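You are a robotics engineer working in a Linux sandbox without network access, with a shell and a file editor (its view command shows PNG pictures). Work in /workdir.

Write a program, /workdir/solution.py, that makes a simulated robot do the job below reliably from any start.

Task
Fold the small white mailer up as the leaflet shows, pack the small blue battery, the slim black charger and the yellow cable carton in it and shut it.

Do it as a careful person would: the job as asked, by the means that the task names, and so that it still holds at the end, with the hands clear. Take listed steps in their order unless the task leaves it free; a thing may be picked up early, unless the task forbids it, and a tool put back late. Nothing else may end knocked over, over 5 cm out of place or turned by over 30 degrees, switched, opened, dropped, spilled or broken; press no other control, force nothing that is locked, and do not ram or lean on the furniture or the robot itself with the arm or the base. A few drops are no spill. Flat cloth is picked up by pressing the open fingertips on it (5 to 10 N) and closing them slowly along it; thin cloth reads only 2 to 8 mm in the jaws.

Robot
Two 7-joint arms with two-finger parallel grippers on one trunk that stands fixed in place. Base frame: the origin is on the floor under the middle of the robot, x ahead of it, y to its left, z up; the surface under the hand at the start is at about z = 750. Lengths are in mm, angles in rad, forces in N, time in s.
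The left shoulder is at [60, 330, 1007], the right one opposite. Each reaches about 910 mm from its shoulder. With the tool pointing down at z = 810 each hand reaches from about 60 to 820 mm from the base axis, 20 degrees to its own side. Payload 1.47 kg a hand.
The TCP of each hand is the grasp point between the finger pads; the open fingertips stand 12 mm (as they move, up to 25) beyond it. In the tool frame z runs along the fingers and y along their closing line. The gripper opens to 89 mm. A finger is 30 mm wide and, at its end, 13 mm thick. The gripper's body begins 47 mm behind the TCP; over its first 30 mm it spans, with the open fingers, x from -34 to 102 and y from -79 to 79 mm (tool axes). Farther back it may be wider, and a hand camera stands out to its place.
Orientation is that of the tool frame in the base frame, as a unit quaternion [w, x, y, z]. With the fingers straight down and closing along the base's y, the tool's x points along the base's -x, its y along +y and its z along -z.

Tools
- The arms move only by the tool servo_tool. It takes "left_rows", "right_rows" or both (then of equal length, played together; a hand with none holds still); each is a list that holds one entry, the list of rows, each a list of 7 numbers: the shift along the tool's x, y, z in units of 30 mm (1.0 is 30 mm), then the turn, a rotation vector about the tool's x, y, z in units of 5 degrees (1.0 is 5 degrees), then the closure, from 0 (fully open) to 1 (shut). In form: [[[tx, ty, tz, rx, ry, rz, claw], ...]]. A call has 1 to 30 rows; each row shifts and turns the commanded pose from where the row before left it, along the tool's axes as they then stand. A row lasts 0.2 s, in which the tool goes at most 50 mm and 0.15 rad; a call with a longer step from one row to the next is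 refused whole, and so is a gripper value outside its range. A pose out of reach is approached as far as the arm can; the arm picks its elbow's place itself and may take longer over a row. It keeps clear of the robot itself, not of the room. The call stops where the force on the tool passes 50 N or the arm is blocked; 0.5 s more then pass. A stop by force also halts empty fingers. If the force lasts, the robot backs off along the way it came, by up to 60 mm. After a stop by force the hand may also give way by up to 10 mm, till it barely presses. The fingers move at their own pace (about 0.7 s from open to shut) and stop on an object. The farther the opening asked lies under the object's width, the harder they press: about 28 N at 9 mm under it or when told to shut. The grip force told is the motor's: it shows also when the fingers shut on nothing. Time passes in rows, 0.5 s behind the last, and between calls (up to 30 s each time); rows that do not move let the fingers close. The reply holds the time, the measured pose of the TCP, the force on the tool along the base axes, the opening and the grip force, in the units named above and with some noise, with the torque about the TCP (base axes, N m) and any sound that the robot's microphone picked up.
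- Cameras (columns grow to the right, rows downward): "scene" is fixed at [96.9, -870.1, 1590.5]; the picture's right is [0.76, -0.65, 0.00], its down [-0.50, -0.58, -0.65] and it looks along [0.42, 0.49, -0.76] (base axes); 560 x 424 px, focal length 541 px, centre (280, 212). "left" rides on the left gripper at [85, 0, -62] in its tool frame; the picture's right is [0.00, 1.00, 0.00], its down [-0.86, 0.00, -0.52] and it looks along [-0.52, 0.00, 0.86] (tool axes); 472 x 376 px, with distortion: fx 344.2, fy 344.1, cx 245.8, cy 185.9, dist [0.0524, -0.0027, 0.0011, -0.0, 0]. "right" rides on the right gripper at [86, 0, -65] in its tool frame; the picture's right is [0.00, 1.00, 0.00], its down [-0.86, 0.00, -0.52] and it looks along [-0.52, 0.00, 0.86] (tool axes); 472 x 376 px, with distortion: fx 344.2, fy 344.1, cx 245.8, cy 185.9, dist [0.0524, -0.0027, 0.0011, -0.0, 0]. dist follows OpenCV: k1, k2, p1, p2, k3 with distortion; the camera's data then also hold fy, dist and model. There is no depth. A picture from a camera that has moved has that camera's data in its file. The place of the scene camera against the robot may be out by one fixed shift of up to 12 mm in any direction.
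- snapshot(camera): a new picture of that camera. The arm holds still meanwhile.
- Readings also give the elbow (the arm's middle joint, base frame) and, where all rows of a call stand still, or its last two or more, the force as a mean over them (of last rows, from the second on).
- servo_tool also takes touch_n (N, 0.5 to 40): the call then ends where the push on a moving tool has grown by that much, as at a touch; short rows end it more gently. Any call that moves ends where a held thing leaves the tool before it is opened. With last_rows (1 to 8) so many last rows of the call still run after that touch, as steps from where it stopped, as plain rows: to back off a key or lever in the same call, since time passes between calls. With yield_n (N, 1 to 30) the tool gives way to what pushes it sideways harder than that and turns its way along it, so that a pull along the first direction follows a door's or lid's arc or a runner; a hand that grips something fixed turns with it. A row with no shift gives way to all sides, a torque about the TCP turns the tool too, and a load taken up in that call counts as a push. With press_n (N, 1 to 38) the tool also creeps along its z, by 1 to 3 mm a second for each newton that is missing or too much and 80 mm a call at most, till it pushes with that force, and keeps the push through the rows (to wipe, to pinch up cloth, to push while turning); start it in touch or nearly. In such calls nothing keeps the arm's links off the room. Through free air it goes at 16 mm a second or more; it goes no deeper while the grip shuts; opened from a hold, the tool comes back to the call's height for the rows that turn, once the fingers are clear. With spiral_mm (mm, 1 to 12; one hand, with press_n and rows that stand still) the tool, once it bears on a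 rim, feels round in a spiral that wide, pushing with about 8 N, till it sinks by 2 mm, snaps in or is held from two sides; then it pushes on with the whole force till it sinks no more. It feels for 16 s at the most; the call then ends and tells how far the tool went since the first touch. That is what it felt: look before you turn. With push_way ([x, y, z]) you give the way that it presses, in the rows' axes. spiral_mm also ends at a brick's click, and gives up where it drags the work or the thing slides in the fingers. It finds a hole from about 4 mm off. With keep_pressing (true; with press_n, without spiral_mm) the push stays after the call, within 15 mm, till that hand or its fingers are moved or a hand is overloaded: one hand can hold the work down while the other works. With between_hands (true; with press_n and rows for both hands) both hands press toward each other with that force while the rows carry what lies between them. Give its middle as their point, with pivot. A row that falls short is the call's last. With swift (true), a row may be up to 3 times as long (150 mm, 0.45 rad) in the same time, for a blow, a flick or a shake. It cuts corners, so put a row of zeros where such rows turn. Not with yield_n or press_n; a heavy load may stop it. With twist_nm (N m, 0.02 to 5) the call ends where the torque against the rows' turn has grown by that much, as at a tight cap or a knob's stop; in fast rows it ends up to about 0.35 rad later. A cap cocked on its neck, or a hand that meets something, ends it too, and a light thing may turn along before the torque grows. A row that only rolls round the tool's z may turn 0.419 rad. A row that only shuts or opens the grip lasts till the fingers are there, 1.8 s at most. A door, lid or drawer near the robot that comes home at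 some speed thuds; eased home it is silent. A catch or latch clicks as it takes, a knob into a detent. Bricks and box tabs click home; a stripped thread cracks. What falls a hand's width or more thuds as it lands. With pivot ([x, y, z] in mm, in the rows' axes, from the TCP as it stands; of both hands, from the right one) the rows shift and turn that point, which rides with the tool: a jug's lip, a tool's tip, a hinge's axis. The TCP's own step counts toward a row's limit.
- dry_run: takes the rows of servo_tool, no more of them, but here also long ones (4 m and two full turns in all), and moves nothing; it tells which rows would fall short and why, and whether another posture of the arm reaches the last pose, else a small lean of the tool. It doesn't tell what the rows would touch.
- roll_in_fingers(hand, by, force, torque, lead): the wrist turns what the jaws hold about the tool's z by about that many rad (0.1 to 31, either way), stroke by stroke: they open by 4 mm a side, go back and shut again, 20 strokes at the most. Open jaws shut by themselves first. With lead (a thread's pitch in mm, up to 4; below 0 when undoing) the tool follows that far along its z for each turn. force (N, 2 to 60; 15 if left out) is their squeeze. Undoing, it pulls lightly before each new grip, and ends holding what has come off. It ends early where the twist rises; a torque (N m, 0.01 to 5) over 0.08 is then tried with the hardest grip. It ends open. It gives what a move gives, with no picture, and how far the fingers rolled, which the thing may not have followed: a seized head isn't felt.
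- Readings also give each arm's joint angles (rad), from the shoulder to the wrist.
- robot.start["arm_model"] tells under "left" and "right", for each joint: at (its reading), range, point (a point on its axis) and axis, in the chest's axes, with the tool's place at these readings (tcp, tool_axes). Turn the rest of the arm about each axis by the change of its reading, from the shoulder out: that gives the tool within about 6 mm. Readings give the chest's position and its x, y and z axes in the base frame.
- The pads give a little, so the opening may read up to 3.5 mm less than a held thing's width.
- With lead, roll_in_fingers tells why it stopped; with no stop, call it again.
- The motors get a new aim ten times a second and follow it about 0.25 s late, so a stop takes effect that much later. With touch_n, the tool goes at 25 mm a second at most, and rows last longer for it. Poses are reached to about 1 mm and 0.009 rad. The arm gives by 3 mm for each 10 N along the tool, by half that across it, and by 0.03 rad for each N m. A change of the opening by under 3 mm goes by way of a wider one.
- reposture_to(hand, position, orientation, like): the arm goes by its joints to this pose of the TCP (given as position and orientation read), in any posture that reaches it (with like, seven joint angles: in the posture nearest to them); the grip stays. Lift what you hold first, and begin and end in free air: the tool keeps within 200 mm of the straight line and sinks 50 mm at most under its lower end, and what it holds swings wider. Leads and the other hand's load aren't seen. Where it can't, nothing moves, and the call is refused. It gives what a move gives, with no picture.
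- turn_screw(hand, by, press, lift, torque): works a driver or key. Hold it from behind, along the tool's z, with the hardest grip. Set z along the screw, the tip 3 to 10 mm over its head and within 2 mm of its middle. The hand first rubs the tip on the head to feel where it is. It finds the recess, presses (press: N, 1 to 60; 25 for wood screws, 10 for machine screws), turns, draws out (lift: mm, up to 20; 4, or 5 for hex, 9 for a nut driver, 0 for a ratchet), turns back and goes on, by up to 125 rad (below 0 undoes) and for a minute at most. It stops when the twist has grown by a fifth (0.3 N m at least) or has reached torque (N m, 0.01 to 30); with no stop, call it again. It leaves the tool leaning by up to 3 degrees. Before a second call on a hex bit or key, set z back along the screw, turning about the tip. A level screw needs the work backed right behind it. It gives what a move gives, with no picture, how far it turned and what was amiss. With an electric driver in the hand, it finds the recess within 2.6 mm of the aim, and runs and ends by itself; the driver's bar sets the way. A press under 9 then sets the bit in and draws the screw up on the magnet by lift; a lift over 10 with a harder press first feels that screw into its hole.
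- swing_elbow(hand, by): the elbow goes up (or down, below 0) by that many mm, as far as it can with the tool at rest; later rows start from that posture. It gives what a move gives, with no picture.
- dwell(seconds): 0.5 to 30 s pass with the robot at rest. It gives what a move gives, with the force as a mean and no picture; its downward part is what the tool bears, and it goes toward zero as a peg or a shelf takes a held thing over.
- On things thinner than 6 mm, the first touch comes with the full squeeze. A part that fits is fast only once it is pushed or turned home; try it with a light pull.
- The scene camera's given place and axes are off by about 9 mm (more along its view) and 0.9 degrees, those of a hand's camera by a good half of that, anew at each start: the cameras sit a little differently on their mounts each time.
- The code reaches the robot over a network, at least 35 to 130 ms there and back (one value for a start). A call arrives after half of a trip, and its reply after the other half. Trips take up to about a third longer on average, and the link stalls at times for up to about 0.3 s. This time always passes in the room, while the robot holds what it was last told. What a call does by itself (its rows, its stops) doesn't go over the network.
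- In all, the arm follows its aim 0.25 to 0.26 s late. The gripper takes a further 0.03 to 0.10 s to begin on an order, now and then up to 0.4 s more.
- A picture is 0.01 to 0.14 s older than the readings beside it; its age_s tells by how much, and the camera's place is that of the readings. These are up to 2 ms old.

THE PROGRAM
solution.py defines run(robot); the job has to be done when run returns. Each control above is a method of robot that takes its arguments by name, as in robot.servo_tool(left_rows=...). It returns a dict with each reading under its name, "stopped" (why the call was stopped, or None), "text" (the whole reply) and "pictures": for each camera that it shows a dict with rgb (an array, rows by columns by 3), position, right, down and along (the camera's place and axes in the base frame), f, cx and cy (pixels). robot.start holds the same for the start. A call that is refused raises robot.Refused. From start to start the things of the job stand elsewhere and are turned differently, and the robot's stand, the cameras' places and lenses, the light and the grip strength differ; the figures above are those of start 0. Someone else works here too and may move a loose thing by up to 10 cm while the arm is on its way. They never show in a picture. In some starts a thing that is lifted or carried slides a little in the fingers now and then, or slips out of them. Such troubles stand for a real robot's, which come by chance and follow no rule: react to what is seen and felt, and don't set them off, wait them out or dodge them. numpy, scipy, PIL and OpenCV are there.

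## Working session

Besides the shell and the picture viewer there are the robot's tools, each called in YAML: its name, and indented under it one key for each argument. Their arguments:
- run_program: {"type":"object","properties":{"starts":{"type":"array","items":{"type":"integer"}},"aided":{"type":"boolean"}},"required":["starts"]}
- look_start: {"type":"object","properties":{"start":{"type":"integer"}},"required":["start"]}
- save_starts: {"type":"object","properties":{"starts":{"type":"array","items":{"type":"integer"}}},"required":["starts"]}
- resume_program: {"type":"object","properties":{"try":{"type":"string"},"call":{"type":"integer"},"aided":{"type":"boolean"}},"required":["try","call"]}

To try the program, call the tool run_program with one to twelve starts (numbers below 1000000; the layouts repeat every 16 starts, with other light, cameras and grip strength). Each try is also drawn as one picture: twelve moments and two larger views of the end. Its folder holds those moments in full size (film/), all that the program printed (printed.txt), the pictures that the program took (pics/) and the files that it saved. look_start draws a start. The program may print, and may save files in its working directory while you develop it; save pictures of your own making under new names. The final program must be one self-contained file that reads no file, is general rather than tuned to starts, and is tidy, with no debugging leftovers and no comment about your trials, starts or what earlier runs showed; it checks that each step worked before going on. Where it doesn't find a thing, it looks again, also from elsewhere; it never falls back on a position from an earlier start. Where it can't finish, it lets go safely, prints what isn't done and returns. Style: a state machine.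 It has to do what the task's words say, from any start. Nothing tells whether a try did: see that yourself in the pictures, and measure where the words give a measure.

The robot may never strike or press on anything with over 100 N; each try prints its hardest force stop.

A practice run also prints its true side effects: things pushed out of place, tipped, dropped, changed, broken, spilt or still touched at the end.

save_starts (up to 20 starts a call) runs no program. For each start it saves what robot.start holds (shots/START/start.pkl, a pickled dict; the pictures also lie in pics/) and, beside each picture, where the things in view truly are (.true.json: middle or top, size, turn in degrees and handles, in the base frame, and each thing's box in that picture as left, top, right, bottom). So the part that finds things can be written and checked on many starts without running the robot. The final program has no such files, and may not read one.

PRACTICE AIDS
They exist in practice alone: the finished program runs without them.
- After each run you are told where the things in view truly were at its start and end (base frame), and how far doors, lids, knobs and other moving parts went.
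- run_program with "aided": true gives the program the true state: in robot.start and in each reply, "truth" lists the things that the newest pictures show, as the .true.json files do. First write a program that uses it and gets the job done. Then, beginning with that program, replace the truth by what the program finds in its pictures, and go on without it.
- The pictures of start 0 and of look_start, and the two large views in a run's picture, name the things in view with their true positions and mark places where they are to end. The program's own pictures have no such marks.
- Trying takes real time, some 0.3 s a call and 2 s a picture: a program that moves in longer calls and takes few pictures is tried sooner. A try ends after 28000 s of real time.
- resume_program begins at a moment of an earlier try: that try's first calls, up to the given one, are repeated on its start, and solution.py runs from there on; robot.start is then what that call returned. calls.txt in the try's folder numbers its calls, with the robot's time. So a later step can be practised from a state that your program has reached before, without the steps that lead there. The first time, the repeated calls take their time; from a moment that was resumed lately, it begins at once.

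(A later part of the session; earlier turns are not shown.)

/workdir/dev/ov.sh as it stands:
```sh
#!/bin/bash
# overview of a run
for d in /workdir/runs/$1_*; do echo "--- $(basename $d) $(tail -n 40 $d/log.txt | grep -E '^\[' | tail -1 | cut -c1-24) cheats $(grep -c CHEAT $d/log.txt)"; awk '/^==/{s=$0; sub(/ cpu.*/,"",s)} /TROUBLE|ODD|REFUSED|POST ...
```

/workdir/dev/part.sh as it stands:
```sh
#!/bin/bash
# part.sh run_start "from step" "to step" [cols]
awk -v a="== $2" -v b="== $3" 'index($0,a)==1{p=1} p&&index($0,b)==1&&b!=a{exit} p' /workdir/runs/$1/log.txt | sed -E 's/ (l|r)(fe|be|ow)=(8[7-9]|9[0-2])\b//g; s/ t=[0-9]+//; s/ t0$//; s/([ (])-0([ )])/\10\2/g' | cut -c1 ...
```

run_program:
  starts: [18,19,20,21,22,26,27,29]
  aided: true

```text
start 18: the program ran to its end; ended at 667 s after 334 calls; force stops 0; side effects: none; picture: runs/067_start18/film.png
truly, at the start (base frame, mm): small white mailer middle [385.0, 43.0, 751.0], turned -105.0 degrees; small blue battery middle [581.0, 199.0, 759.0], turned 66.0 degrees; small white mailer inside top [389.0, 42.0, 753.0], turned -105.0 degrees; slim black charger middle [581.0, -183.0, 758.0], turned 5.0 degrees; yellow cable carton middle [589.0, -277.0, 758.0], turned 8.0 degrees; small white mailer right back ear middle [437.0, -82.0, 751.0], turned to 0.0 degrees (shut 90.0, open 0.0); small white mailer right lid wing middle [519.0, -96.0, 751.0], turned to 0.0 degrees (shut 90.0, open 0.0); small white mailer right inner wall middle [337.0, -140.0, 751.0], turned to -0.0 degrees (shut 90.0, open 0.0); small white mailer right wall top middle [346.0, -107.0, 751.0], turned to -0.0 degrees (shut 90.0, open 0.0); small white mailer right outer wall middle [355.0, -73.0,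 751.0], turned to -0.0 degrees (shut 90.0, open 0.0); small white mailer lid middle [544.0, 1.0, 751.0], turned to -0.0 degrees (shut 90.0, open 0.0); small white mailer back wall middle [466.0, 22.0, 751.0], turned to -0.0 degrees (shut 90.0, open 0.0); small white mailer left front ear middle [333.0, 167.0, 751.0], turned to -0.0 degrees (shut 90.0, open 0.0); small white mailer right front ear middle [279.0, -41.0, 751.0], turned to -0.0 degrees (shut 90.0, open 0.0); small white mailer left outer wall middle [415.0, 159.0, 751.0], turned to -0.0 degrees (shut 90.0, open 0.0); small white mailer tuck flap middle [619.0, -19.0, 751.0], turned to -0.0 degrees (shut 90.0, open 0.0)
truly, at the end (base frame, mm): small white mailer right wall top middle [348.0, -62.0, 814.0], turned to 92.7 degrees (shut 90.0, open 0.0); small white mailer lid middle [351.0, 23.0, 812.0], turned to 93.8 degrees (shut 90.0, open 0.0); small white mailer left wall top middle [349.0, 109.0, 815.0], turned to 89.1 degrees (shut 90.0, open 0.0); small white mailer right outer wall middle [348.0, -65.0, 783.0], turned to 89.5 degrees (shut 90.0, open 0.0); small white mailer right lid wing middle [352.0, -54.0, 789.0], turned to 89.0 degrees (shut 90.0, open 0.0); small white mailer right inner wall middle [348.0, -58.0, 784.0], turned to 86.6 degrees (shut 90.0, open 0.0); small white mailer right front ear middle [316.0, -62.0, 784.0], turned to 89.4 degrees (shut 90.0, open 0.0); small white mailer right back ear middle [377.0, -62.0, 782.0], turned to 89.4 degrees (shut 90.0, open 0.0); small white mailer back wall middle [400.0, 23.0, 783.0], turned to 88.8 degrees (shut 90.0, open 0.0); small white mailer left inner wall middle [349.0, 105.0, 784.0], turned to 90.3 degrees (shut 90.0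, open 0.0); small white mailer tuck flap middle [301.0, 24.0, 782.0], turned to 85.4 degrees (shut 90.0, open 0.0); small white mailer front wall middle [294.0, 24.0, 783.0], turned to 84.5 degrees (shut 90.0, open 0.0); small white mailer left outer wall middle [349.0, 112.0, 783.0], turned to 89.5 degrees (shut 90.0, open 0.0); small white mailer left front ear middle [317.0, 109.0, 784.0], turned to 89.4 degrees (shut 90.0, open 0.0); mailer leaflet middle [591.0, -554.0, 883.0], turned -93.0 degrees
truly, parts that move: small white mailer right back ear turns from 90 (shut) to 0 (open) degrees: 0 at the start, -44.2 to 172 on the way, 89.4 at the end; small white mailer right lid wing turns from 90 (shut) to 0 (open) degrees: 0 at the start, 0 to 172 on the way, 89 at the end; small white mailer right inner wall turns from 90 (shut) to 0 (open) degrees: -0 at the start, -0.2 to 108.9 on the way, 86.6 at the end; small white mailer right wall top turns from 90 (shut) to 0 (open) degrees: -0 at the start, -1.1 to 97.2 on the way, 92.7 at the end; small white mailer right outer wall turns from 90 (shut) to 0 (open) degrees: -0 at the start, -0 to 90.5 on the way, 89.5 at the end; small white mailer lid turns from 90 (shut) to 0 (open) degrees: -0 at the start, -6.8 to 93.8 on the way, 93.8 at the end; small white mailer back wall turns from 90 (shut) to 0 (open) degrees: -0 at the start, -0 to 153.7 on the way, 88.8 at the end; small white mailer left front ear turns from 90 (shut) to 0 (open) degrees: -0 at the start, -34.9 to 172 on the way, 89.4 at the end
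The mailer is folded, packed and shut.

start 19: the program ran to its end; ended at 685 s after 328 calls; force stops 0; side effects: none; picture: runs/067_start19/film.png
truly, at the start (base frame, mm): small white mailer middle [473.0, -58.0, 751.0], turned -69.0 degrees; small blue battery middle [569.0, 198.0, 759.0], turned -42.0 degrees; small white mailer inside top [477.0, -56.0, 753.0], turned -69.0 degrees; slim black charger middle [677.0, -167.0, 758.0], turned -6.0 degrees; yellow cable carton middle [684.0, -325.0, 758.0], turned -42.0 degrees; small white mailer left inner wall middle [404.0, 118.0, 751.0], turned to -0.0 degrees (shut 90.0, open 0.0); small white mailer left wall top middle [417.0, 86.0, 751.0], turned to -0.0 degrees (shut 90.0, open 0.0); small white mailer left outer wall middle [429.0, 54.0, 751.0], turned to -0.0 degrees (shut 90.0, open 0.0); small white mailer left back ear middle [510.0, 72.0, 751.0], turned to 0.0 degrees (shut 90.0, open 0.0); small white mailer right inner wall middle [542.0, -234.0, 751.0], turned to -0.0 degrees (shut 90.0, open 0.0); small white mailer right wall top middle [530.0, -202.0, 751.0], turned to -0.0 degrees (shut 90.0, open 0.0); small white mailer left front ear middle [358.0, 13.0, 751.0], turned to -0.0 degrees (shut 90.0, open 0.0); small white mailer left lid wing middle [590.0, 95.0, 751.0], turned to 0.0 degrees (shut 90.0, open 0.0); small white mailer right front ear middle [436.0, -188.0, 751.0], turned to -0.0 degrees (shut 90.0, open 0.0); small white mailer right outer wall middle [517.0, -170.0, 751.0], turned to -0.0 degrees (shut 90.0, open 0.0); small white mailer back wall middle [551.0, -27.0, 751.0], turned to -0.0 degrees (shut 90.0, open 0.0)
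truly, at the end (base frame, mm): small white mailer right wall top middle [350.0, -130.0, 814.0], turned to 92.7 degrees (shut 90.0, open 0.0); small white mailer lid middle [350.0, -45.0, 812.0], turned to 92.9 degrees (shut 90.0, open 0.0); small white mailer left wall top middle [347.0, 40.0, 815.0], turned to 88.1 degrees (shut 90.0, open 0.0); small white mailer right outer wall middle [350.0, -134.0, 783.0], turned to 89.6 degrees (shut 90.0, open 0.0); small white mailer right lid wing middle [353.0, -123.0, 789.0], turned to 89.0 degrees (shut 90.0, open 0.0); small white mailer right front ear middle [318.0, -131.0, 784.0], turned to 89.4 degrees (shut 90.0, open 0.0); small white mailer right inner wall middle [350.0, -127.0, 784.0], turned to 86.7 degrees (shut 90.0, open 0.0); small white mailer back wall middle [400.0, -44.0, 783.0], turned to 89.7 degrees (shut 90.0, open 0.0); small white mailer left inner wall middle [347.0, 36.0, 784.0], turned to 91.2 degrees (shut 90.0, open 0.0); small white mailer tuck flap middle [300.0, -46.0, 782.0], turned to 86.4 degrees (shut 90.0, open 0.0); small white mailer front wall middle [294.0, -46.0, 783.0], turned to 84.3 degrees (shut 90.0, open 0.0); small white mailer left outer wall middle [347.0, 43.0, 783.0], turned to 89.5 degrees (shut 90.0, open 0.0); small white mailer left front ear middle [315.0, 39.0, 784.0], turned to 89.4 degrees (shut 90.0, open 0.0); mailer leaflet middle [601.0, -613.0, 883.0], turned -95.0 degrees
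truly, parts that move: small white mailer left inner wall turns from 90 (shut) to 0 (open) degrees: -0 at the start, -0 to 100.5 on the way, 91.2 at the end; small white mailer left wall top turns from 90 (shut) to 0 (open) degrees: -0 at the start, -0 to 97.9 on the way, 88.1 at the end; small white mailer left outer wall turns from 90 (shut) to 0 (open) degrees: -0 at the start, -0 to 90.5 on the way, 89.5 at the end; small white mailer left back ear turns from 90 (shut) to 0 (open) degrees: 0 at the start, -49.2 to 172 on the way, 89.4 at the end; small white mailer right inner wall turns from 90 (shut) to 0 (open) degrees: -0 at the start, -0 to 107 on the way, 86.7 at the end; small white mailer right wall top turns from 90 (shut) to 0 (open) degrees: -0 at the start, -1 to 96.8 on the way, 92.7 at the end; small white mailer left front ear turns from 90 (shut) to 0 (open) degrees: -0 at the start, -0.6 to 172 on the way, 89.4 at the end; small white mailer left lid wing turns from 90 (shut) to 0 (open) degrees: 0 at the start, 0 to 172 on the way, 89.1 at the end
The mailer is folded, packed and shut.

start 20: the program ran to its end; ended at 755 s after 380 calls; force stops 0; side effects: none; picture: runs/067_start20/film.png
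truly, at the start (base frame, mm): small white mailer middle [515.0, 186.0, 751.0], turned 159.0 degrees; small blue battery middle [636.0, 347.0, 759.0], turned -174.0 degrees; small white mailer inside top [513.0, 182.0, 753.0], turned 159.0 degrees; slim black charger middle [627.0, -95.0, 758.0], turned -134.0 degrees; yellow cable carton middle [627.0, -180.0, 758.0], turned -80.0 degrees; small white mailer right outer wall middle [403.0, 229.0, 751.0], turned to -0.0 degrees (shut 90.0, open 0.0); small white mailer right wall top middle [370.0, 242.0, 751.0], turned to -0.0 degrees (shut 90.0, open 0.0); small white mailer right back ear middle [385.0, 149.0, 751.0], turned to 0.0 degrees (shut 90.0, open 0.0); small white mailer right inner wall middle [339.0, 254.0, 751.0], turned to -0.0 degrees (shut 90.0, open 0.0); small white mailer right front ear middle [444.0, 301.0, 751.0], turned to -0.0 degrees (shut 90.0, open 0.0); small white mailer back wall middle [485.0, 108.0, 751.0], turned to -0.0 degrees (shut 90.0, open 0.0); small white mailer front wall middle [545.0, 263.0, 751.0], turned to -0.0 degrees (shut 90.0, open 0.0); small white mailer right lid wing middle [362.0, 69.0, 751.0], turned to 0.0 degrees (shut 90.0, open 0.0); small white mailer tuck flap middle [427.0, -40.0, 751.0], turned to -0.0 degrees (shut 90.0, open 0.0); small white mailer lid middle [455.0, 33.0, 751.0], turned to -0.0 degrees (shut 90.0, open 0.0); small white mailer left lid wing middle [549.0, -3.0, 751.0], turned to 0.0 degrees (shut 90.0, open 0.0)
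truly, at the end (base frame, mm): small white mailer right wall top middle [334.0, 2.0, 814.0], turned to 92.5 degrees (shut 90.0, open 0.0); small white mailer lid middle [339.0, 87.0, 812.0], turned to 93.7 degrees (shut 90.0, open 0.0); small white mailer left wall top middle [338.0, 172.0, 815.0], turned to 85.3 degrees (shut 90.0, open 0.0); small white mailer right outer wall middle [334.0, -1.0, 783.0], turned to 89.5 degrees (shut 90.0, open 0.0); small white mailer right lid wing middle [338.0, 10.0, 789.0], turned to 89.0 degrees (shut 90.0, open 0.0); small white mailer right inner wall middle [334.0, 6.0, 784.0], turned to 86.9 degrees (shut 90.0, open 0.0); small white mailer right back ear middle [364.0, 1.0, 782.0], turned to 89.4 degrees (shut 90.0, open 0.0); small white mailer right front ear middle [302.0, 3.0, 784.0], turned to 89.4 degrees (shut 90.0, open 0.0); small white mailer back wall middle [388.0, 86.0, 783.0], turned to 88.9 degrees (shut 90.0, open 0.0); small white mailer left inner wall middle [338.0, 168.0, 784.0], turned to 94.0 degrees (shut 90.0, open 0.0); small white mailer tuck flap middle [288.0, 88.0, 782.0], turned to 85.5 degrees (shut 90.0, open 0.0); small white mailer left outer wall middle [338.0, 176.0, 783.0], turned to 89.6 degrees (shut 90.0, open 0.0); small white mailer front wall middle [282.0, 88.0, 783.0], turned to 84.3 degrees (shut 90.0, open 0.0); mailer leaflet middle [588.0, -470.0, 883.0], turned -91.0 degrees
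truly, parts that move: small white mailer right outer wall turns from 90 (shut) to 0 (open) degrees: -0 at the start, -0.1 to 90.6 on the way, 89.5 at the end; small white mailer right wall top turns from 90 (shut) to 0 (open) degrees: -0 at the start, -1.1 to 92.5 on the way, 92.5 at the end; small white mailer right back ear turns from 90 (shut) to 0 (open) degrees: 0 at the start, -33.9 to 172 on the way, 89.4 at the end; small white mailer right inner wall turns from 90 (shut) to 0 (open) degrees: -0 at the start, -0 to 108.5 on the way, 86.9 at the end; small white mailer right front ear turns from 90 (shut) to 0 (open) degrees: -0 at the start, -24.6 to 172 on the way, 89.4 at the end; small white mailer back wall turns from 90 (shut) to 0 (open) degrees: -0 at the start, -0 to 150.9 on the way, 88.9 at the end; small white mailer front wall turns from 90 (shut) to 0 (open) degrees: -0 at the start, -0 to 146 on the way, 84.3 at the end; small white mailer right lid wing turns from 90 (shut) to 0 (open) degrees: 0 at the start, 0 to 172 on the way, 89 at the end
Trouble in "pack the charger": the slim black charger is not in the fingers
Trouble in "pack the battery": the small blue battery is not in the fingers
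The mailer is folded, packed and shut.

start 21: the program ran to its end; ended at 693 s after 346 calls; force stops 0; side effects: none; picture: runs/067_start21/film.png
truly, at the start (base frame, mm): small white mailer middle [436.0, 34.0, 751.0], turned -84.0 degrees; small blue battery middle [587.0, 328.0, 759.0], turned -5.0 degrees; small white mailer inside top [440.0, 34.0, 753.0], turned -84.0 degrees; slim black charger middle [631.0, -311.0, 758.0], turned -91.0 degrees; yellow cable carton middle [707.0, -158.0, 758.0], turned -111.0 degrees; small white mailer right inner wall middle [456.0, -154.0, 751.0], turned to -0.0 degrees (shut 90.0, open 0.0); small white mailer right wall top middle [453.0, -120.0, 751.0], turned to -0.0 degrees (shut 90.0, open 0.0); small white mailer right outer wall middle [449.0, -86.0, 751.0], turned to -0.0 degrees (shut 90.0, open 0.0); small white mailer right front ear middle [367.0, -82.0, 751.0], turned to -0.0 degrees (shut 90.0, open 0.0); small white mailer right back ear middle [529.0, -65.0, 751.0], turned to 0.0 degrees (shut 90.0, open 0.0); small white mailer left wall top middle [420.0, 188.0, 751.0], turned to -0.0 degrees (shut 90.0, open 0.0); small white mailer left inner wall middle [417.0, 221.0, 751.0], turned to -0.0 degrees (shut 90.0, open 0.0); small white mailer left outer wall middle [424.0, 153.0, 751.0], turned to -0.0 degrees (shut 90.0, open 0.0); small white mailer left back ear middle [506.0, 149.0, 751.0], turned to 0.0 degrees (shut 90.0, open 0.0); small white mailer left front ear middle [344.0, 132.0, 751.0], turned to -0.0 degrees (shut 90.0, open 0.0); small white mailer front wall middle [354.0, 25.0, 751.0], turned to 0.0 degrees (shut 90.0, open 0.0)
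truly, at the end (base frame, mm): small white mailer right wall top middle [399.0, -75.0, 815.0], turned to 87.9 degrees (shut 90.0, open 0.0); small white mailer lid middle [402.0, 11.0, 812.0], turned to 93.6 degrees (shut 90.0, open 0.0); small white mailer left wall top middle [400.0, 96.0, 815.0], turned to 86.8 degrees (shut 90.0, open 0.0); small white mailer right outer wall middle [399.0, -78.0, 783.0], turned to 89.5 degrees (shut 90.0, open 0.0); small white mailer right lid wing middle [403.0, -67.0, 789.0], turned to 89.0 degrees (shut 90.0, open 0.0); small white mailer right inner wall middle [399.0, -71.0, 784.0], turned to 91.4 degrees (shut 90.0, open 0.0); small white mailer right front ear middle [366.0, -74.0, 784.0], turned to 89.5 degrees (shut 90.0, open 0.0); small white mailer back wall middle [451.0, 10.0, 783.0], turned to 89.0 degrees (shut 90.0, open 0.0); small white mailer left inner wall middle [400.0, 92.0, 784.0], turned to 92.5 degrees (shut 90.0, open 0.0); small white mailer tuck flap middle [351.0, 11.0, 782.0], turned to 85.5 degrees (shut 90.0, open 0.0); small white mailer front wall middle [344.0, 11.0, 782.0], turned to 83.3 degrees (shut 90.0, open 0.0); small white mailer left outer wall middle [400.0, 99.0, 783.0], turned to 89.5 degrees (shut 90.0, open 0.0); mailer leaflet middle [648.0, -570.0, 883.0], turned -91.0 degrees
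truly, parts that move: small white mailer right inner wall turns from 90 (shut) to 0 (open) degrees: -0 at the start, -0.1 to 108.7 on the way, 91.4 at the end; small white mailer right wall top turns from 90 (shut) to 0 (open) degrees: -0 at the start, -1 to 96.9 on the way, 87.9 at the end; small white mailer right outer wall turns from 90 (shut) to 0 (open) degrees: -0 at the start, -0 to 90.5 on the way, 89.5 at the end; small white mailer right front ear turns from 90 (shut) to 0 (open) degrees: -0 at the start, -27.5 to 172 on the way, 89.5 at the end; small white mailer right back ear turns from 90 (shut) to 0 (open) degrees: 0 at the start, -41.3 to 172 on the way, 89.4 at the end; small white mailer left wall top turns from 90 (shut) to 0 (open) degrees: -0 at the start, -0 to 97.2 on the way, 86.8 at the end; small white mailer left inner wall turns from 90 (shut) to 0 (open) degrees: -0 at the start, -0 to 109 on the way, 92.5 at the end; small white mailer left outer wall turns from 90 (shut) to 0 (open) degrees: -0 at the start, -0 to 90.5 on the way, 89.5 at the end
The mailer is folded, packed and shut.

start 22: the program ran to its end; ended at 753 s after 343 calls; force stops 0; side effects: none; picture: runs/067_start22/film.png
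truly, at the start (base frame, mm): small white mailer middle [571.0, 96.0, 751.0], turned -50.0 degrees; small blue battery middle [681.0, 348.0, 759.0], turned 177.0 degrees; small white mailer inside top [574.0, 98.0, 753.0], turned -50.0 degrees; slim black charger middle [795.0, -64.0, 758.0], turned -29.0 degrees; yellow cable carton middle [789.0, -208.0, 758.0], turned -32.0 degrees; small white mailer left inner wall middle [449.0, 240.0, 751.0], turned to -0.0 degrees (shut 90.0, open 0.0); small white mailer left wall top middle [471.0, 214.0, 751.0], turned to -0.0 degrees (shut 90.0, open 0.0); small white mailer left front ear middle [439.0, 125.0, 751.0], turned to -0.0 degrees (shut 90.0, open 0.0); small white mailer left outer wall middle [493.0, 187.0, 751.0], turned to -0.0 degrees (shut 90.0, open 0.0); small white mailer left back ear middle [564.0, 230.0, 751.0], turned to 0.0 degrees (shut 90.0, open 0.0); small white mailer front wall middle [508.0, 42.0, 751.0], turned to 0.0 degrees (shut 90.0, open 0.0); small white mailer back wall middle [635.0, 149.0, 751.0], turned to -0.0 degrees (shut 90.0, open 0.0); small white mailer left lid wing middle [632.0, 278.0, 751.0], turned to 0.0 degrees (shut 90.0, open 0.0); red switch of the socket block middle [530.0, 455.0, 778.0], turned to -12.0 degrees (shut -12.0, open 12.0); small white mailer right front ear middle [578.0, -39.0, 751.0], turned to -0.0 degrees (shut 90.0, open 0.0); small white mailer lid middle [697.0, 202.0, 751.0], turned to -0.0 degrees (shut 90.0, open 0.0)
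truly, at the end (base frame, mm): small white mailer middle [461.0, 8.0, 751.0], turned -66.0 degrees; small blue battery middle [463.0, 15.0, 762.0], turned 112.0 degrees; yellow cable carton middle [480.0, -36.0, 761.0], turned -66.0 degrees; small white mailer tuck flap middle [410.0, -15.0, 879.0], turned to 28.2 degrees (shut 90.0, open 0.0); small white mailer left lid wing middle [427.0, 78.0, 826.0], turned to 88.5 degrees (shut 90.0, open 0.0); small white mailer left wall top middle [427.0, 86.0, 815.0], turned to 85.4 degrees (shut 90.0, open 0.0); small white mailer lid middle [471.0, 12.0, 845.0], turned to 51.5 degrees (shut 90.0, open 0.0); small white mailer left front ear middle [397.0, 73.0, 784.0], turned to 89.4 degrees (shut 90.0, open 0.0); small white mailer left inner wall middle [428.0, 82.0, 784.0], turned to 93.9 degrees (shut 90.0, open 0.0); small white mailer left outer wall middle [425.0, 89.0, 783.0], turned to 89.6 degrees (shut 90.0, open 0.0); small white mailer front wall middle [412.0, -14.0, 783.0], turned to 84.0 degrees (shut 90.0, open 0.0); small white mailer back wall middle [508.0, 29.0, 783.0], turned to 91.2 degrees (shut 90.0, open 0.0); small white mailer right lid wing middle [490.0, -64.0, 826.0], turned to 88.8 degrees (shut 90.0, open 0.0); small white mailer right wall top middle [496.0, -70.0, 814.0], turned to 92.0 degrees (shut 90.0, open 0.0); small white mailer right inner wall middle [495.0, -66.0, 784.0], turned to 87.4 degrees (shut 90.0, open 0.0); small white mailer right outer wall middle [498.0, -73.0, 783.0], turned to 89.6 degrees (shut 90.0, open 0.0)
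truly, parts that move: small white mailer left inner wall turns from 90 (shut) to 0 (open) degrees: -0 at the start, -0 to 108.8 on the way, 93.9 at the end; small white mailer left wall top turns from 90 (shut) to 0 (open) degrees: -0 at the start, -0 to 98 on the way, 85.4 at the end; small white mailer left front ear turns from 90 (shut) to 0 (open) degrees: -0 at the start, -26.1 to 172 on the way, 89.4 at the end; small white mailer left outer wall turns from 90 (shut) to 0 (open) degrees: -0 at the start, -0 to 90.4 on the way, 89.6 at the end; small white mailer left back ear turns from 90 (shut) to 0 (open) degrees: 0 at the start, -58 to 172 on the way, 89.5 at the end; small white mailer front wall turns from 90 (shut) to 0 (open) degrees: 0 at the start, 0 to 146.3 on the way, 84 at the end; small white mailer back wall turns from 90 (shut) to 0 (open) degrees: -0 at the start, -0 to 157.8 on the way, 91.2 at the end; small white mailer left lid wing turns from 90 (shut) to 0 (open) degrees: 0 at the start, 0 to 172 on the way, 88.5 at the end
Trouble in "shut the lid": the lid has sprung open
Trouble in "shut the lid": the fingers met the top of the front wall
Trouble in "shut the lid": the fingers met the top of the front wall
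Not done: shut the lid

start 26: the program ran to its end; ended at 688 s after 341 calls; force stops 0; side effects: none; picture: runs/067_start26/film.png
truly, at the start (base frame, mm): small white mailer middle [409.0, 86.0, 751.0], turned -121.0 degrees; small blue battery middle [665.0, 170.0, 759.0], turned -147.0 degrees; small white mailer inside top [412.0, 84.0, 753.0], turned -121.0 degrees; slim black charger middle [704.0, -88.0, 758.0], turned -147.0 degrees; yellow cable carton middle [539.0, -253.0, 758.0], turned 126.0 degrees; small white mailer left front ear middle [395.0, 220.0, 751.0], turned to -0.0 degrees (shut 90.0, open 0.0); small white mailer right inner wall middle [311.0, -76.0, 751.0], turned to -0.0 degrees (shut 90.0, open 0.0); small white mailer left outer wall middle [471.0, 189.0, 751.0], turned to -0.0 degrees (shut 90.0, open 0.0); small white mailer right wall top middle [329.0, -47.0, 751.0], turned to -0.0 degrees (shut 90.0, open 0.0); small white mailer left wall top middle [489.0, 218.0, 751.0], turned to -0.0 degrees (shut 90.0, open 0.0); small white mailer right back ear middle [423.0, -48.0, 751.0], turned to 0.0 degrees (shut 90.0, open 0.0); small white mailer left inner wall middle [507.0, 247.0, 751.0], turned to -0.0 degrees (shut 90.0, open 0.0); small white mailer right outer wall middle [347.0, -17.0, 751.0], turned to -0.0 degrees (shut 90.0, open 0.0); small white mailer front wall middle [338.0, 129.0, 751.0], turned to 0.0 degrees (shut 90.0, open 0.0); small white mailer right lid wing middle [498.0, -85.0, 751.0], turned to 0.0 degrees (shut 90.0, open 0.0); small white mailer left back ear middle [534.0, 136.0, 751.0], turned to 0.0 degrees (shut 90.0, open 0.0)
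truly, at the end (base frame, mm): small white mailer right wall top middle [348.0, -20.0, 814.0], turned to 92.3 degrees (shut 90.0, open 0.0); small white mailer lid middle [349.0, 65.0, 812.0], turned to 93.2 degrees (shut 90.0, open 0.0); small white mailer left wall top middle [346.0, 150.0, 815.0], turned to 83.8 degrees (shut 90.0, open 0.0); small white mailer right outer wall middle [349.0, -23.0, 783.0], turned to 89.5 degrees (shut 90.0, open 0.0); small white mailer right lid wing middle [352.0, -12.0, 789.0], turned to 89.0 degrees (shut 90.0, open 0.0); small white mailer right front ear middle [317.0, -20.0, 784.0], turned to 89.4 degrees (shut 90.0, open 0.0); small white mailer right inner wall middle [348.0, -16.0, 784.0], turned to 87.0 degrees (shut 90.0, open 0.0); small white mailer back wall middle [399.0, 66.0, 783.0], turned to 89.5 degrees (shut 90.0, open 0.0); small white mailer left inner wall middle [346.0, 147.0, 785.0], turned to 95.5 degrees (shut 90.0, open 0.0); small white mailer tuck flap middle [299.0, 65.0, 782.0], turned to 86.1 degrees (shut 90.0, open 0.0); small white mailer front wall middle [293.0, 64.0, 783.0], turned to 84.3 degrees (shut 90.0, open 0.0); small white mailer left outer wall middle [346.0, 154.0, 783.0], turned to 89.6 degrees (shut 90.0, open 0.0); small white mailer left front ear middle [314.0, 150.0, 784.0], turned to 89.4 degrees (shut 90.0, open 0.0)
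truly, parts that move: small white mailer left front ear turns from 90 (shut) to 0 (open) degrees: -0 at the start, -2 to 172 on the way, 89.4 at the end; small white mailer right inner wall turns from 90 (shut) to 0 (open) degrees: -0 at the start, -0 to 119 on the way, 87 at the end; small white mailer left outer wall turns from 90 (shut) to 0 (open) degrees: -0 at the start, -0 to 90.6 on the way, 89.6 at the end; small white mailer right wall top turns from 90 (shut) to 0 (open) degrees: -0 at the start, -1.1 to 92.3 on the way, 92.3 at the end; small white mailer left wall top turns from 90 (shut) to 0 (open) degrees: -0 at the start, -0 to 89.9 on the way, 83.8 at the end; small white mailer right back ear turns from 90 (shut) to 0 (open) degrees: 0 at the start, -35.3 to 172 on the way, 89.4 at the end; small white mailer left inner wall turns from 90 (shut) to 0 (open) degrees: -0 at the start, -0 to 108.2 on the way, 95.5 at the end; small white mailer right outer wall turns from 90 (shut) to 0 (open) degrees: -0 at the start, -0.1 to 90.7 on the way, 89.5 at the end
The mailer is folded, packed and shut.

start 27: the program ran to its end; ended at 764 s after 353 calls; force stops 0; side effects: spares mailer right roll is still touched; picture: runs/067_start27/film.png
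truly, at the start (base frame, mm): small white mailer middle [580.0, -80.0, 751.0], turned -83.0 degrees; small blue battery middle [708.0, 208.0, 759.0], turned 17.0 degrees; small white mailer inside top [584.0, -79.0, 753.0], turned -83.0 degrees; slim black charger middle [728.0, -272.0, 758.0], turned -133.0 degrees; yellow cable carton middle [795.0, -387.0, 758.0], turned -79.0 degrees; small white mailer left front ear middle [485.0, 17.0, 751.0], turned to -0.0 degrees (shut 90.0, open 0.0); small white mailer left inner wall middle [555.0, 108.0, 751.0], turned to -0.0 degrees (shut 90.0, open 0.0); small white mailer left wall top middle [560.0, 74.0, 751.0], turned to -0.0 degrees (shut 90.0, open 0.0); small white mailer left outer wall middle [564.0, 39.0, 751.0], turned to -0.0 degrees (shut 90.0, open 0.0); small white mailer front wall middle [498.0, -90.0, 751.0], turned to 0.0 degrees (shut 90.0, open 0.0); small white mailer left back ear middle [647.0, 37.0, 751.0], turned to 0.0 degrees (shut 90.0, open 0.0); small white mailer back wall middle [662.0, -69.0, 751.0], turned to -0.0 degrees (shut 90.0, open 0.0); small white mailer right front ear middle [512.0, -197.0, 751.0], turned to -0.0 degrees (shut 90.0, open 0.0); small white mailer left lid wing middle [730.0, 41.0, 751.0], turned to 0.0 degrees (shut 90.0, open 0.0); small white mailer right wall top middle [599.0, -233.0, 751.0], turned to -0.0 degrees (shut 90.0, open 0.0); small white mailer right inner wall middle [604.0, -267.0, 751.0], turned to -0.0 degrees (shut 90.0, open 0.0)
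truly, at the end (base frame, mm): small white mailer middle [455.0, -47.0, 751.0], turned -90.0 degrees; small blue battery middle [466.0, -45.0, 762.0], turned 87.0 degrees; small white mailer inside top [459.0, -47.0, 753.0], turned -90.0 degrees; slim black charger middle [459.0, 10.0, 761.0], turned -91.0 degrees; yellow cable carton middle [460.0, -94.0, 761.0], turned -91.0 degrees; small white mailer tuck flap middle [509.0, -47.0, 935.0], turned to 43.9 degrees (shut 90.0, open 0.0); small white mailer right wall top middle [455.0, -131.0, 814.0], turned to 90.8 degrees (shut 90.0, open 0.0); small white mailer right outer wall middle [455.0, -135.0, 783.0], turned to 90.4 degrees (shut 90.0, open 0.0); small white mailer right inner wall middle [455.0, -128.0, 784.0], turned to 88.5 degrees (shut 90.0, open 0.0); small white mailer right front ear middle [423.0, -131.0, 784.0], turned to 90.4 degrees (shut 90.0, open 0.0); small white mailer right lid wing middle [496.0, -125.0, 866.0], turned to 87.9 degrees (shut 90.0, open 0.0); small white mailer right back ear middle [487.0, -132.0, 784.0], turned to 90.3 degrees (shut 90.0, open 0.0); small white mailer lid middle [520.0, -47.0, 864.0], turned to -1.5 degrees (shut 90.0, open 0.0); small white mailer left lid wing middle [497.0, 31.0, 867.0], turned to 88.5 degrees (shut 90.0, open 0.0); small white mailer front wall middle [401.0, -46.0, 782.0], turned to 84.0 degrees (shut 90.0, open 0.0); small white mailer back wall middle [510.0, -47.0, 783.0], turned to 84.2 degrees (shut 90.0, open 0.0)
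truly, parts that move: small white mailer left front ear turns from 90 (shut) to 0 (open) degrees: -0 at the start, -0.9 to 172 on the way, 89.4 at the end; small white mailer left inner wall turns from 90 (shut) to 0 (open) degrees: -0 at the start, -0 to 102.6 on the way, 91.2 at the end; small white mailer left wall top turns from 90 (shut) to 0 (open) degrees: -0 at the start, -0 to 98 on the way, 88 at the end; small white mailer left outer wall turns from 90 (shut) to 0 (open) degrees: -0 at the start, -0 to 90.4 on the way, 89.5 at the end; small white mailer front wall turns from 90 (shut) to 0 (open) degrees: 0 at the start, 0 to 134.7 on the way, 84 at the end; small white mailer left back ear turns from 90 (shut) to 0 (open) degrees: 0 at the start, -46.2 to 172 on the way, 89.4 at the end; small white mailer back wall turns from 90 (shut) to 0 (open) degrees: -0 at the start, -0 to 154.1 on the way, 84.2 at the end; small white mailer right front ear turns from 90 (shut) to 0 (open) degrees: -0 at the start, -1.3 to 172 on the way, 90.4 at the end
Trouble in "pack the charger": the slim black charger is not in the fingers
Trouble in "pack the battery": the small blue battery is not in the fingers
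Trouble in "shut the lid": the arm stopped (out of reach)
Not done: shut the lid

start 29: the program ran to its end; ended at 714 s after 353 calls; force stops 0; side effects: none; picture: runs/067_start29/film.png
truly, at the start (base frame, mm): small white mailer middle [457.0, -38.0, 751.0], turned 162.0 degrees; small blue battery middle [528.0, 151.0, 759.0], turned 45.0 degrees; small white mailer inside top [456.0, -41.0, 753.0], turned 162.0 degrees; slim black charger middle [645.0, -216.0, 758.0], turned -44.0 degrees; yellow cable carton middle [636.0, -340.0, 758.0], turned -56.0 degrees; small white mailer tuck flap middle [384.0, -268.0, 751.0], turned to -0.0 degrees (shut 90.0, open 0.0); small white mailer left lid wing middle [503.0, -225.0, 751.0], turned to 0.0 degrees (shut 90.0, open 0.0); small white mailer lid middle [408.0, -194.0, 751.0], turned to -0.0 degrees (shut 90.0, open 0.0); small white mailer right front ear middle [380.0, 73.0, 751.0], turned to -0.0 degrees (shut 90.0, open 0.0); small white mailer front wall middle [482.0, 41.0, 751.0], turned to 0.0 degrees (shut 90.0, open 0.0); small white mailer left back ear middle [535.0, -148.0, 751.0], turned to 0.0 degrees (shut 90.0, open 0.0); small white mailer right outer wall middle [343.0, -1.0, 751.0], turned to -0.0 degrees (shut 90.0, open 0.0); small white mailer back wall middle [432.0, -117.0, 751.0], turned to -0.0 degrees (shut 90.0, open 0.0); small white mailer right wall top middle [310.0, 9.0, 751.0], turned to -0.0 degrees (shut 90.0, open 0.0); small white mailer left front ear middle [585.0, 8.0, 751.0], turned to -0.0 degrees (shut 90.0, open 0.0); small white mailer right lid wing middle [312.0, -164.0, 751.0], turned to 0.0 degrees (shut 90.0, open 0.0)
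truly, at the end (base frame, mm): small white mailer right wall top middle [348.0, -132.0, 814.0], turned to 90.9 degrees (shut 90.0, open 0.0); small white mailer lid middle [348.0, -47.0, 812.0], turned to 92.5 degrees (shut 90.0, open 0.0); small white mailer left wall top middle [345.0, 39.0, 815.0], turned to 85.6 degrees (shut 90.0, open 0.0); small white mailer right outer wall middle [348.0, -135.0, 783.0], turned to 89.6 degrees (shut 90.0, open 0.0); small white mailer right lid wing middle [351.0, -124.0, 789.0], turned to 89.1 degrees (shut 90.0, open 0.0); small white mailer right front ear middle [316.0, -132.0, 784.0], turned to 89.4 degrees (shut 90.0, open 0.0); small white mailer right inner wall middle [348.0, -128.0, 784.0], turned to 88.4 degrees (shut 90.0, open 0.0); small white mailer left lid wing middle [348.0, 31.0, 789.0], turned to 89.1 degrees (shut 90.0, open 0.0); small white mailer back wall middle [398.0, -46.0, 783.0], turned to 90.1 degrees (shut 90.0, open 0.0); small white mailer left inner wall middle [345.0, 35.0, 784.0], turned to 93.7 degrees (shut 90.0, open 0.0); small white mailer tuck flap middle [298.0, -48.0, 782.0], turned to 86.8 degrees (shut 90.0, open 0.0); small white mailer front wall middle [292.0, -48.0, 783.0], turned to 83.8 degrees (shut 90.0, open 0.0); small white mailer left outer wall middle [345.0, 42.0, 783.0], turned to 89.6 degrees (shut 90.0, open 0.0); small white mailer left front ear middle [313.0, 38.0, 784.0], turned to 89.4 degrees (shut 90.0, open 0.0); mailer leaflet middle [544.0, -620.0, 883.0], turned -90.0 degrees
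truly, parts that move: small white mailer tuck flap turns from 90 (shut) to 0 (open) degrees: -0 at the start, -0.1 to 112.9 on the way, 86.8 at the end; small white mailer left lid wing turns from 90 (shut) to 0 (open) degrees: 0 at the start, 0 to 172 on the way, 89.1 at the end; small white mailer lid turns from 90 (shut) to 0 (open) degrees: -0 at the start, -6.5 to 92.5 on the way, 92.5 at the end; small white mailer right front ear turns from 90 (shut) to 0 (open) degrees: -0 at the start, -27.3 to 172 on the way, 89.4 at the end; small white mailer front wall turns from 90 (shut) to 0 (open) degrees: 0 at the start, 0 to 146.9 on the way, 83.8 at the end; small white mailer left back ear turns from 90 (shut) to 0 (open) degrees: 0 at the start, -40.6 to 172 on the way, 89.4 at the end; small white mailer right outer wall turns from 90 (shut) to 0 (open) degrees: -0 at the start, -0 to 90.5 on the way, 89.6 at the end; small white mailer back wall turns from 90 (shut) to 0 (open) degrees: -0 at the start, -0 to 152.6 on the way, 90.1 at the end
The mailer is folded, packed and shut.
```

```bash
cd /workdir; cp solution.py dev/sol067.py; dev/ov.sh 067 | cut -c1-200; F='s/ (l|r)(fe|be|iw|wt|ow|lw)=[0-9]+//g'; dev/part.sh 067_start22 "fold the flap" zzz | sed -E "$F" | head -24 | cut -c1-150; dev/part.sh 067_start27 "shut the lid" zzz | sed -E "$F" | cut -c1-200
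```

```text
--- 067_start18 [334] end t=666 l(-9 2 2 cheats 9
shut the lid:   POSTURE [ -8.  -0.   9. 127.  46.  85. -45.] [-23.  -0.  23. 127.  45.  85. -45.]
--- 067_start19 [328] end t=685 l(-11 3  cheats 10
--- 067_start20 [380] end t=755 l(-12 2  cheats 8
pack the charger:TROUBLE the slim black charger is not in the fingers
pack the battery:TROUBLE the small blue battery is not in the fingers
--- 067_start21 [346] end t=693 l(-12 6  cheats 8
--- 067_start22 [341] trouble t=748 l(-3 cheats 12
fold the right ears:   POSTURE [   3.   -2.    0.  137.   71.   69. -126.] [  17.   -2.  -14.  137.   71.   68. -126.]
shut the lid:TROUBLE the lid has sprung open
shut the lid:TROUBLE the fingers met the top of the front wall
shut the lid:TROUBLE the fingers met the top of the front wall
Not done: shut the lid
--- 067_start26 [341] end t=688 l(-10 5  cheats 2
--- 067_start27 [352] trouble t=762 l(2  cheats 4
fold the right ears:   POSTURE [ -16.    2.    0.  132.   59.   81. -131.] [  -2.    2.  -14.  132.   59.   82. -131.]
fold the right side:   POSTURE [ -16.    3.    0.  131.   58.   82. -131.] [  -4.    3.  -12.  131.   59.   82. -131.]
pack the charger:TROUBLE the slim black charger is not in the fingers
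pack the battery:TROUBLE the small blue battery is not in the fingers
shut the lid:   ODD 352 ['left hand out of reach, : row 2 (row 2: the arm is stretched; short by 6.0 mm and 0.0 rad)'] [[0.6, 1.1, -0.1, 0.4, 0.4, 2.1, -0.9], [0.1
shut the lid:TROUBLE the arm stopped (out of reach)
shut the lid:   ODD 353 ['left hand out of reach, : row 5 (row 5: the arm is stretched; short by 33.0 mm and 0.0 rad)'] [[0.6, 1.1, -0.1, 0.4, 0.4, 2.1, -0.9], [0.
Not done: shut the lid
--- 067_start29 [353] end t=714 l(-9 4 2 cheats 6
shut the lid:   POSTURE [ -0.  -1.  11. 129.  52.  78. -42.] [-16.  -1.  27. 128.  52.  78. -42.]
== fold the flap cpu 67
[303] held l(-40 -54 29)F(-4 -1 17)w3.4 r(173 8 189)F(0 1 0) bw=83 fw=84 M(0 0 1) y0
   [304] look share 0.77 moved (0.3 -0.2 0.5) at [452.0, 75.0, -90.0] {'front': 85, 'back': 83, 'lid': -2, 'tipped': 0} err (0.0 -0.1 0.5)
[308] leaning l(-40 -54 29)F(-4 0 15)w2.8 r(84 0 80)F(0 1 22) fw=84 M(0 -0 1) y0
[309] released l(-40 -61 99)F(0 0 0)w42.0 fw=84 M(0 -0 1) y0
[312] pinched l(-45 57 196)F(0 1 2)w2.8 r(84 0 80)F(0 1 22) bw=84 fw=84 l=7 M(0 -0 1) y0
[313] flap l(-45 22 163)F(1 -2 1)w3.1 r(84 0 81)F(0 1 22) fw=84 l=7 tf=90 M(0 -0 1) y0
[314] let go l(-109 31 186)F(1 1 0)w24.2 r(83 0 81)F(-1 1 22) bw=85 fw=84 M(0 -0 1) y0
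== shut the lid cpu 69
[315] above l(6 70 190)F(-1 -1 0)w55.9 r(84 0 81)F(-2 0 22) bw=85 fw=84 tf=44 M(0 -0 1) y0
[316] under l(6 4 125)F(0 2 0)w45.0 r(84 0 81)F(-2 1 22) bw=91 l=22 tf=113 M(0 -0 1) y0
[317] steered l(6 -23 83)F(1 -1 2)w46.3 r(84 0 81)F(-2 0 22) fw=84 l=59 tf=112 M(0 -0 1) y0
[318] on top l(6 -8 85)F(1 -2 2) r(84 0 81)F(-1 1 23) bw=91 fw=84 l=71 tf=63 M(0 -0 1) y0
[319] lid 78 l(6 -16 81)F(1 3 2) r(84 0 81)F(-1 0 22) bw=91 fw=84 l=76 tf=63 M(0 -0 1) y0
[320] lid 84 l(6 -18 75)F(-2 1 3) r(84 0 81)F(-2 0 22) bw=91 fw=84 l=81 tf=54 M(0 -0 1) y0
[321] lid 88 l(6 -18 72)F(-1 0 7) r(84 -1 80)F(-1 1 22) bw=91 fw=84 l=84 tf=40 M(0 -0 1) y0
[322] lid 92 l(7 -18 69)F(-2 -1 11) r(84 -1 81)F(-2 2 22) bw=91 fw=84 l=86 tf=23 M(0 -0 1) y0
[323] lid 95 l(7 -18 67)F(-4 -4 16) r(84 0 81)F(0 2 22) bw=90 fw=84 l=89 tf=3 M(0 -0 1) y0
[325] free l(6 -19 128)F(0 0 -0) r(146 -4 137)F(-1 0 -0) bw=91 fw=84 l=51 tf=25 M(2 -1 1) y0
   [328] look share 0.73 moved (2.1 -1.3 -0.9) at [451.0, 73.0, -91.0] {'front': 86, 'back': 91, 'lid': 93, 'tipped': 0} err (0.5 -0.2 -0.9)
[328] end l(-10 8 250)F(0 0 0) r(219 5 180)F(0 -0 0) bw=91 l=51 tf=25 M(0 0 1) y1
TROUBLE the lid has sprung open
[328] trouble l(-10 8 250)F(0 0 0) r(219 5 180)F(0 -0 0) bw=91 l=51 tf=25 M(0 0 1) y1
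== shut the lid cpu 70
== shut the lid cpu 76
[351] above l(-22 26 189)F(-1 0 1)w56.2 r(83 0 80)F(0 1 22) bw=84 fw=84 l=3 tf=51 M(0 0 1) y0
   ODD 352 ['left hand out of reach, : row 2 (row 2: the arm is stretched; short by 6.0 mm and 0.0 rad)'] [[0.6, 1.1, -0.1, 0.4, 0.4, 2.1, -0.9], [0.1, 0.5, -0.3, 2.4, 1.5, 1.6, -2.9]]
TROUBLE the arm stopped (out of reach)
[352] trouble l(2 48 174)F(1 0 1)w56.2 r(83 0 80)F(0 1 23) bw=84 fw=84 tf=44 M(0 0 1) y0
   ODD 353 ['left hand out of reach, : row 5 (row 5: the arm is stretched; short by 33.0 mm and 0.0 rad)'] [[0.6, 1.1, -0.1, 0.4, 0.4, 2.1, -0.9], [0.1, 0.5, -0.3, 2.4, 1.5, 1.6, -2.9]]
```

```bash
cd /workdir && F='s/ (l|r)(fe|be|iw|wt|ow|lw)=[0-9]+//g; s/ (bw|fw)=[0-9]+//g; s/\{.*\}//'; for s in 20 27; do dev/part.sh 067_start$s "pack the charger" "fold the left wing" | sed -E "$F" | grep -v "look share" | cut -c1-130; done; grep -h "heard" runs/067_*/log.txt | grep -v "click'\] *$" | cut -c1-200 | head
```

```text
== pack the charger cpu 37
[211] released l(-51 -60 99)F(-1 0 0)w41.9 M(2 -1 1) y-0
   [219] saw small blue battery 0.66 [635.0, 347.0, 6.0] err -1 0 0
   [219] saw slim black charger 0.75 [627.0, -94.0, 54.0] err 0 1 8
   CHEAT
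   [219] saw yellow cable carton 0.88 [628.0, -179.0, 99.0] err 1 1 -1
grasp slim black charger 10 136
   [222] saw slim black charger 0.81 [625.0, -93.0, 48.0] err -2 2 2
[225] gripped r(188 288 6)F(0 0 0) M(2 -1 1) y-0
TROUBLE the slim black charger is not in the fingers
[225] trouble l(-221 11 245)F(0 0 -0) r(188 288 6)F(0 0 0) M(2 -1 1) y-0
== pack the charger cpu 41
   [232] saw small blue battery 0.69 [635.0, 347.0, 6.0] err -1 0 0
   [232] saw slim black charger 0.59 [685.0, -108.0, 46.0] err -1 0 -6
   CHEAT
   [232] saw yellow cable carton 0.86 [627.0, -179.0, 100.0] err 0 1 0
drag slim black charger [ 686. -108.   52.] [664. -69.  52.] 12.75 [6, 29]
   [237] saw slim black charger 0.87 [684.0, -106.0, 52.0] err -2 2 0
[243] dragged r(172 338 25)F(1 -1 7) M(2 -1 1) y-0
grasp slim black charger 26 142
   [246] saw slim black charger 0.81 [662.0, -69.0, 52.0] err -2 3 0
[249] gripped r(164 325 5)F(0 0 -0)w35.8 M(2 -1 1) y-0
[254] down r(-16 3 9)F(0 1 0)w35.8 M(2 1 1) y-0
   [257] saw slim black charger 0.89 [337.0, 146.0, 90.0] err 0 3 0
packed [-53.   4.  -0.]
== pack the cable carton cpu 48
drag yellow cable carton [ 627. -179.  100.] [ 584. -105.  100.] 10.75 [20, 40]
   [260] saw yellow cable carton 0.76 [628.0, -185.0, 99.0] err 1 -5 -1
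   CHEAT
[266] dragged r(213 254 22)F(1 0 10) M(2 1 1) y-0
grasp yellow cable carton 20 10
   [271] saw yellow cable carton 0.24 [592.0, -107.0, 117.0] err 8 -1 23
   CHEAT
[274] gripped r(200 250 6)F(0 -0 0)w40.1 M(2 1 1) y-0
[279] down r(14 4 9)F(0 -0 0)w40.1 M(2 1 1) y-0
   [282] saw yellow cable carton 0.71 [335.0, 48.0, 90.0] err -1 3 0
packed [45.  2. -0.]
== pack the battery cpu 55
grasp small blue battery 21 96
   [287] saw small blue battery 0.65 [634.0, 351.0, 8.0] err -2 4 2
[290] gripped l(-257 301 10)F(0 0 -2)w55.2 M(2 1 1) y-0
   ODD 291 ['stopped in row 8 (left hand): the held thing left the tool; the commanded pose is now the measured one'] 
TROUBLE the small blue battery is not in the fingers
[293] trouble l(-279 298 231)F(-1 0 -1) r(219 10 246)F(0 0 0) M(2 1 1) y-0
== pack the battery cpu 56
   [300] saw small blue battery 0.76 [630.0, 367.0, -6.0] err -1 1 0
grasp small blue battery 26 -96
   [303] saw small blue battery 0.86 [631.0, 368.0, 174.0] err 0 2 0
[306] gripped l(-274 299 8)F(0 0 0)w54.9 M(2 1 1) y-0
[311] down l(-6 2 22)F(-1 0 -2)w54.9 M(0 1 1) y-0
   [314] saw small blue battery 0.96 [333.0, 96.0, 92.0] err -1 0 -0
packed [-5. -0.  1.]
== pack the charger cpu 40
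[189] released l(-51 -59 99)F(1 0 1)w41.4 M(2 0 1) y0
   [197] saw small blue battery 0.81 [708.0, 207.0, 16.0] err 0 -1 -0
   [197] saw slim black charger 0.83 [730.0, -273.0, 46.0] err 2 -1 -0
   [197] saw yellow cable carton 0.86 [797.0, -387.0, 100.0] err 2 0 -0
drag slim black charger [ 730. -273.   46.] [ 738. -228.   46.] 12.75 [-1, 42]
   [202] saw slim black charger 0.65 [728.0, -271.0, 48.0] err 0 1 1
[208] dragged r(190 295 25)F(2 -2 9) M(2 0 1) y0
grasp slim black charger 24 138
   [213] saw slim black charger 0.80 [735.0, -229.0, 45.0] err 1 2 -3
[216] gripped r(178 285 6)F(0 -0 0) M(2 0 1) y0
TROUBLE the slim black charger is not in the fingers
[216] trouble l(-218 10 246)F(0 -0 0) r(178 285 6)F(0 -0 0) M(2 0 1) y0
== pack the charger cpu 47
   [223] saw small blue battery 0.81 [708.0, 207.0, 16.0] err 0 -1 -0
   [223] saw slim black charger 0.79 [810.0, -173.0, 45.0] err 1 0 -3
   [223] saw yellow cable carton 0.86 [797.0, -387.0, 100.0] err 2 0 -0
drag slim black charger [ 810. -173.   45.] [ 730. -202.   45.] 10.75 [5, 25]
   [226] saw slim black charger 0.81 [811.0, -172.0, 48.0] err 2 1 0
[232] dragged r(153 292 22)F(-1 3 8) M(2 0 1) y0
grasp slim black charger 24 138
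   [235] saw slim black charger 0.79 [726.0, -203.0, 45.0] err 1 1 -3
[238] gripped r(155 275 7)F(0 0 0)w36.0 M(2 0 1) y0
[243] down r(-16 2 10)F(0 1 0)w36.0 M(1 -2 1) y-0
   [246] saw slim black charger 0.61 [445.0, 5.0, 4.0] err -9 3 -86
   CHEAT
packed [-51.   1.  -0.]
== pack the cable carton cpu 56
drag yellow cable carton [ 797. -387.  100.] [ 642. -330.  100.] 1.2071200104467081 [-3, 35]
   [251] saw yellow cable carton 0.75 [795.0, -388.0, 104.0] err 0 -1 2
[257] dragged r(292 199 24)F(2 5 10) M(0 -1 1) y-0
grasp yellow cable carton 11 -167
   [260] saw yellow cable carton 0.42 [637.0, -328.0, 100.0] err -3 1 -0
   CHEAT
[263] gripped r(280 187 6)F(0 0 0)w39.9 M(0 -1 1) y-0
[268] down r(15 4 7)F(0 0 0)w39.9 M(1 -2 1) y-0
   [271] saw yellow cable carton 0.87 [457.0, -96.0, 92.0] err 1 1 2
packed [48.  3.  1.]
== pack the battery cpu 61
grasp small blue battery 34 106
   [276] saw small blue battery 0.62 [709.0, 212.0, 14.0] err 1 4 -4
   CHEAT
[279] gripped l(-256 253 6)F(0 0 -1)w55.0 M(0 -1 1) y-0
   ODD 280 ['stopped in row 8 (left hand): the held thing left the tool; the commanded pose is now the measured one'] 
TROUBLE the small blue battery is not in the fingers
[282] trouble l(-276 247 232)F(0 -1 1) r(218 9 245)F(0 0 0) M(0 -1 1) y-0
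== pack the battery cpu 62
   [289] saw small blue battery 0.82 [707.0, 212.0, 18.0] err 0 -1 1
grasp small blue battery 37 108
   [294] saw small blue battery 0.64 [707.0, 216.0, 16.0] err 0 3 -0
[297] gripped l(-266 252 8)F(0 0 -1)w54.8 M(0 -1 1) y-0
[302] down l(-2 5 24)F(1 0 -2)w54.8 M(-1 -1 1) y-0
   [305] saw small blue battery 0.95 [462.0, -47.0, 88.0] err 1 1 2
packed [-3.  9. -2.]
```

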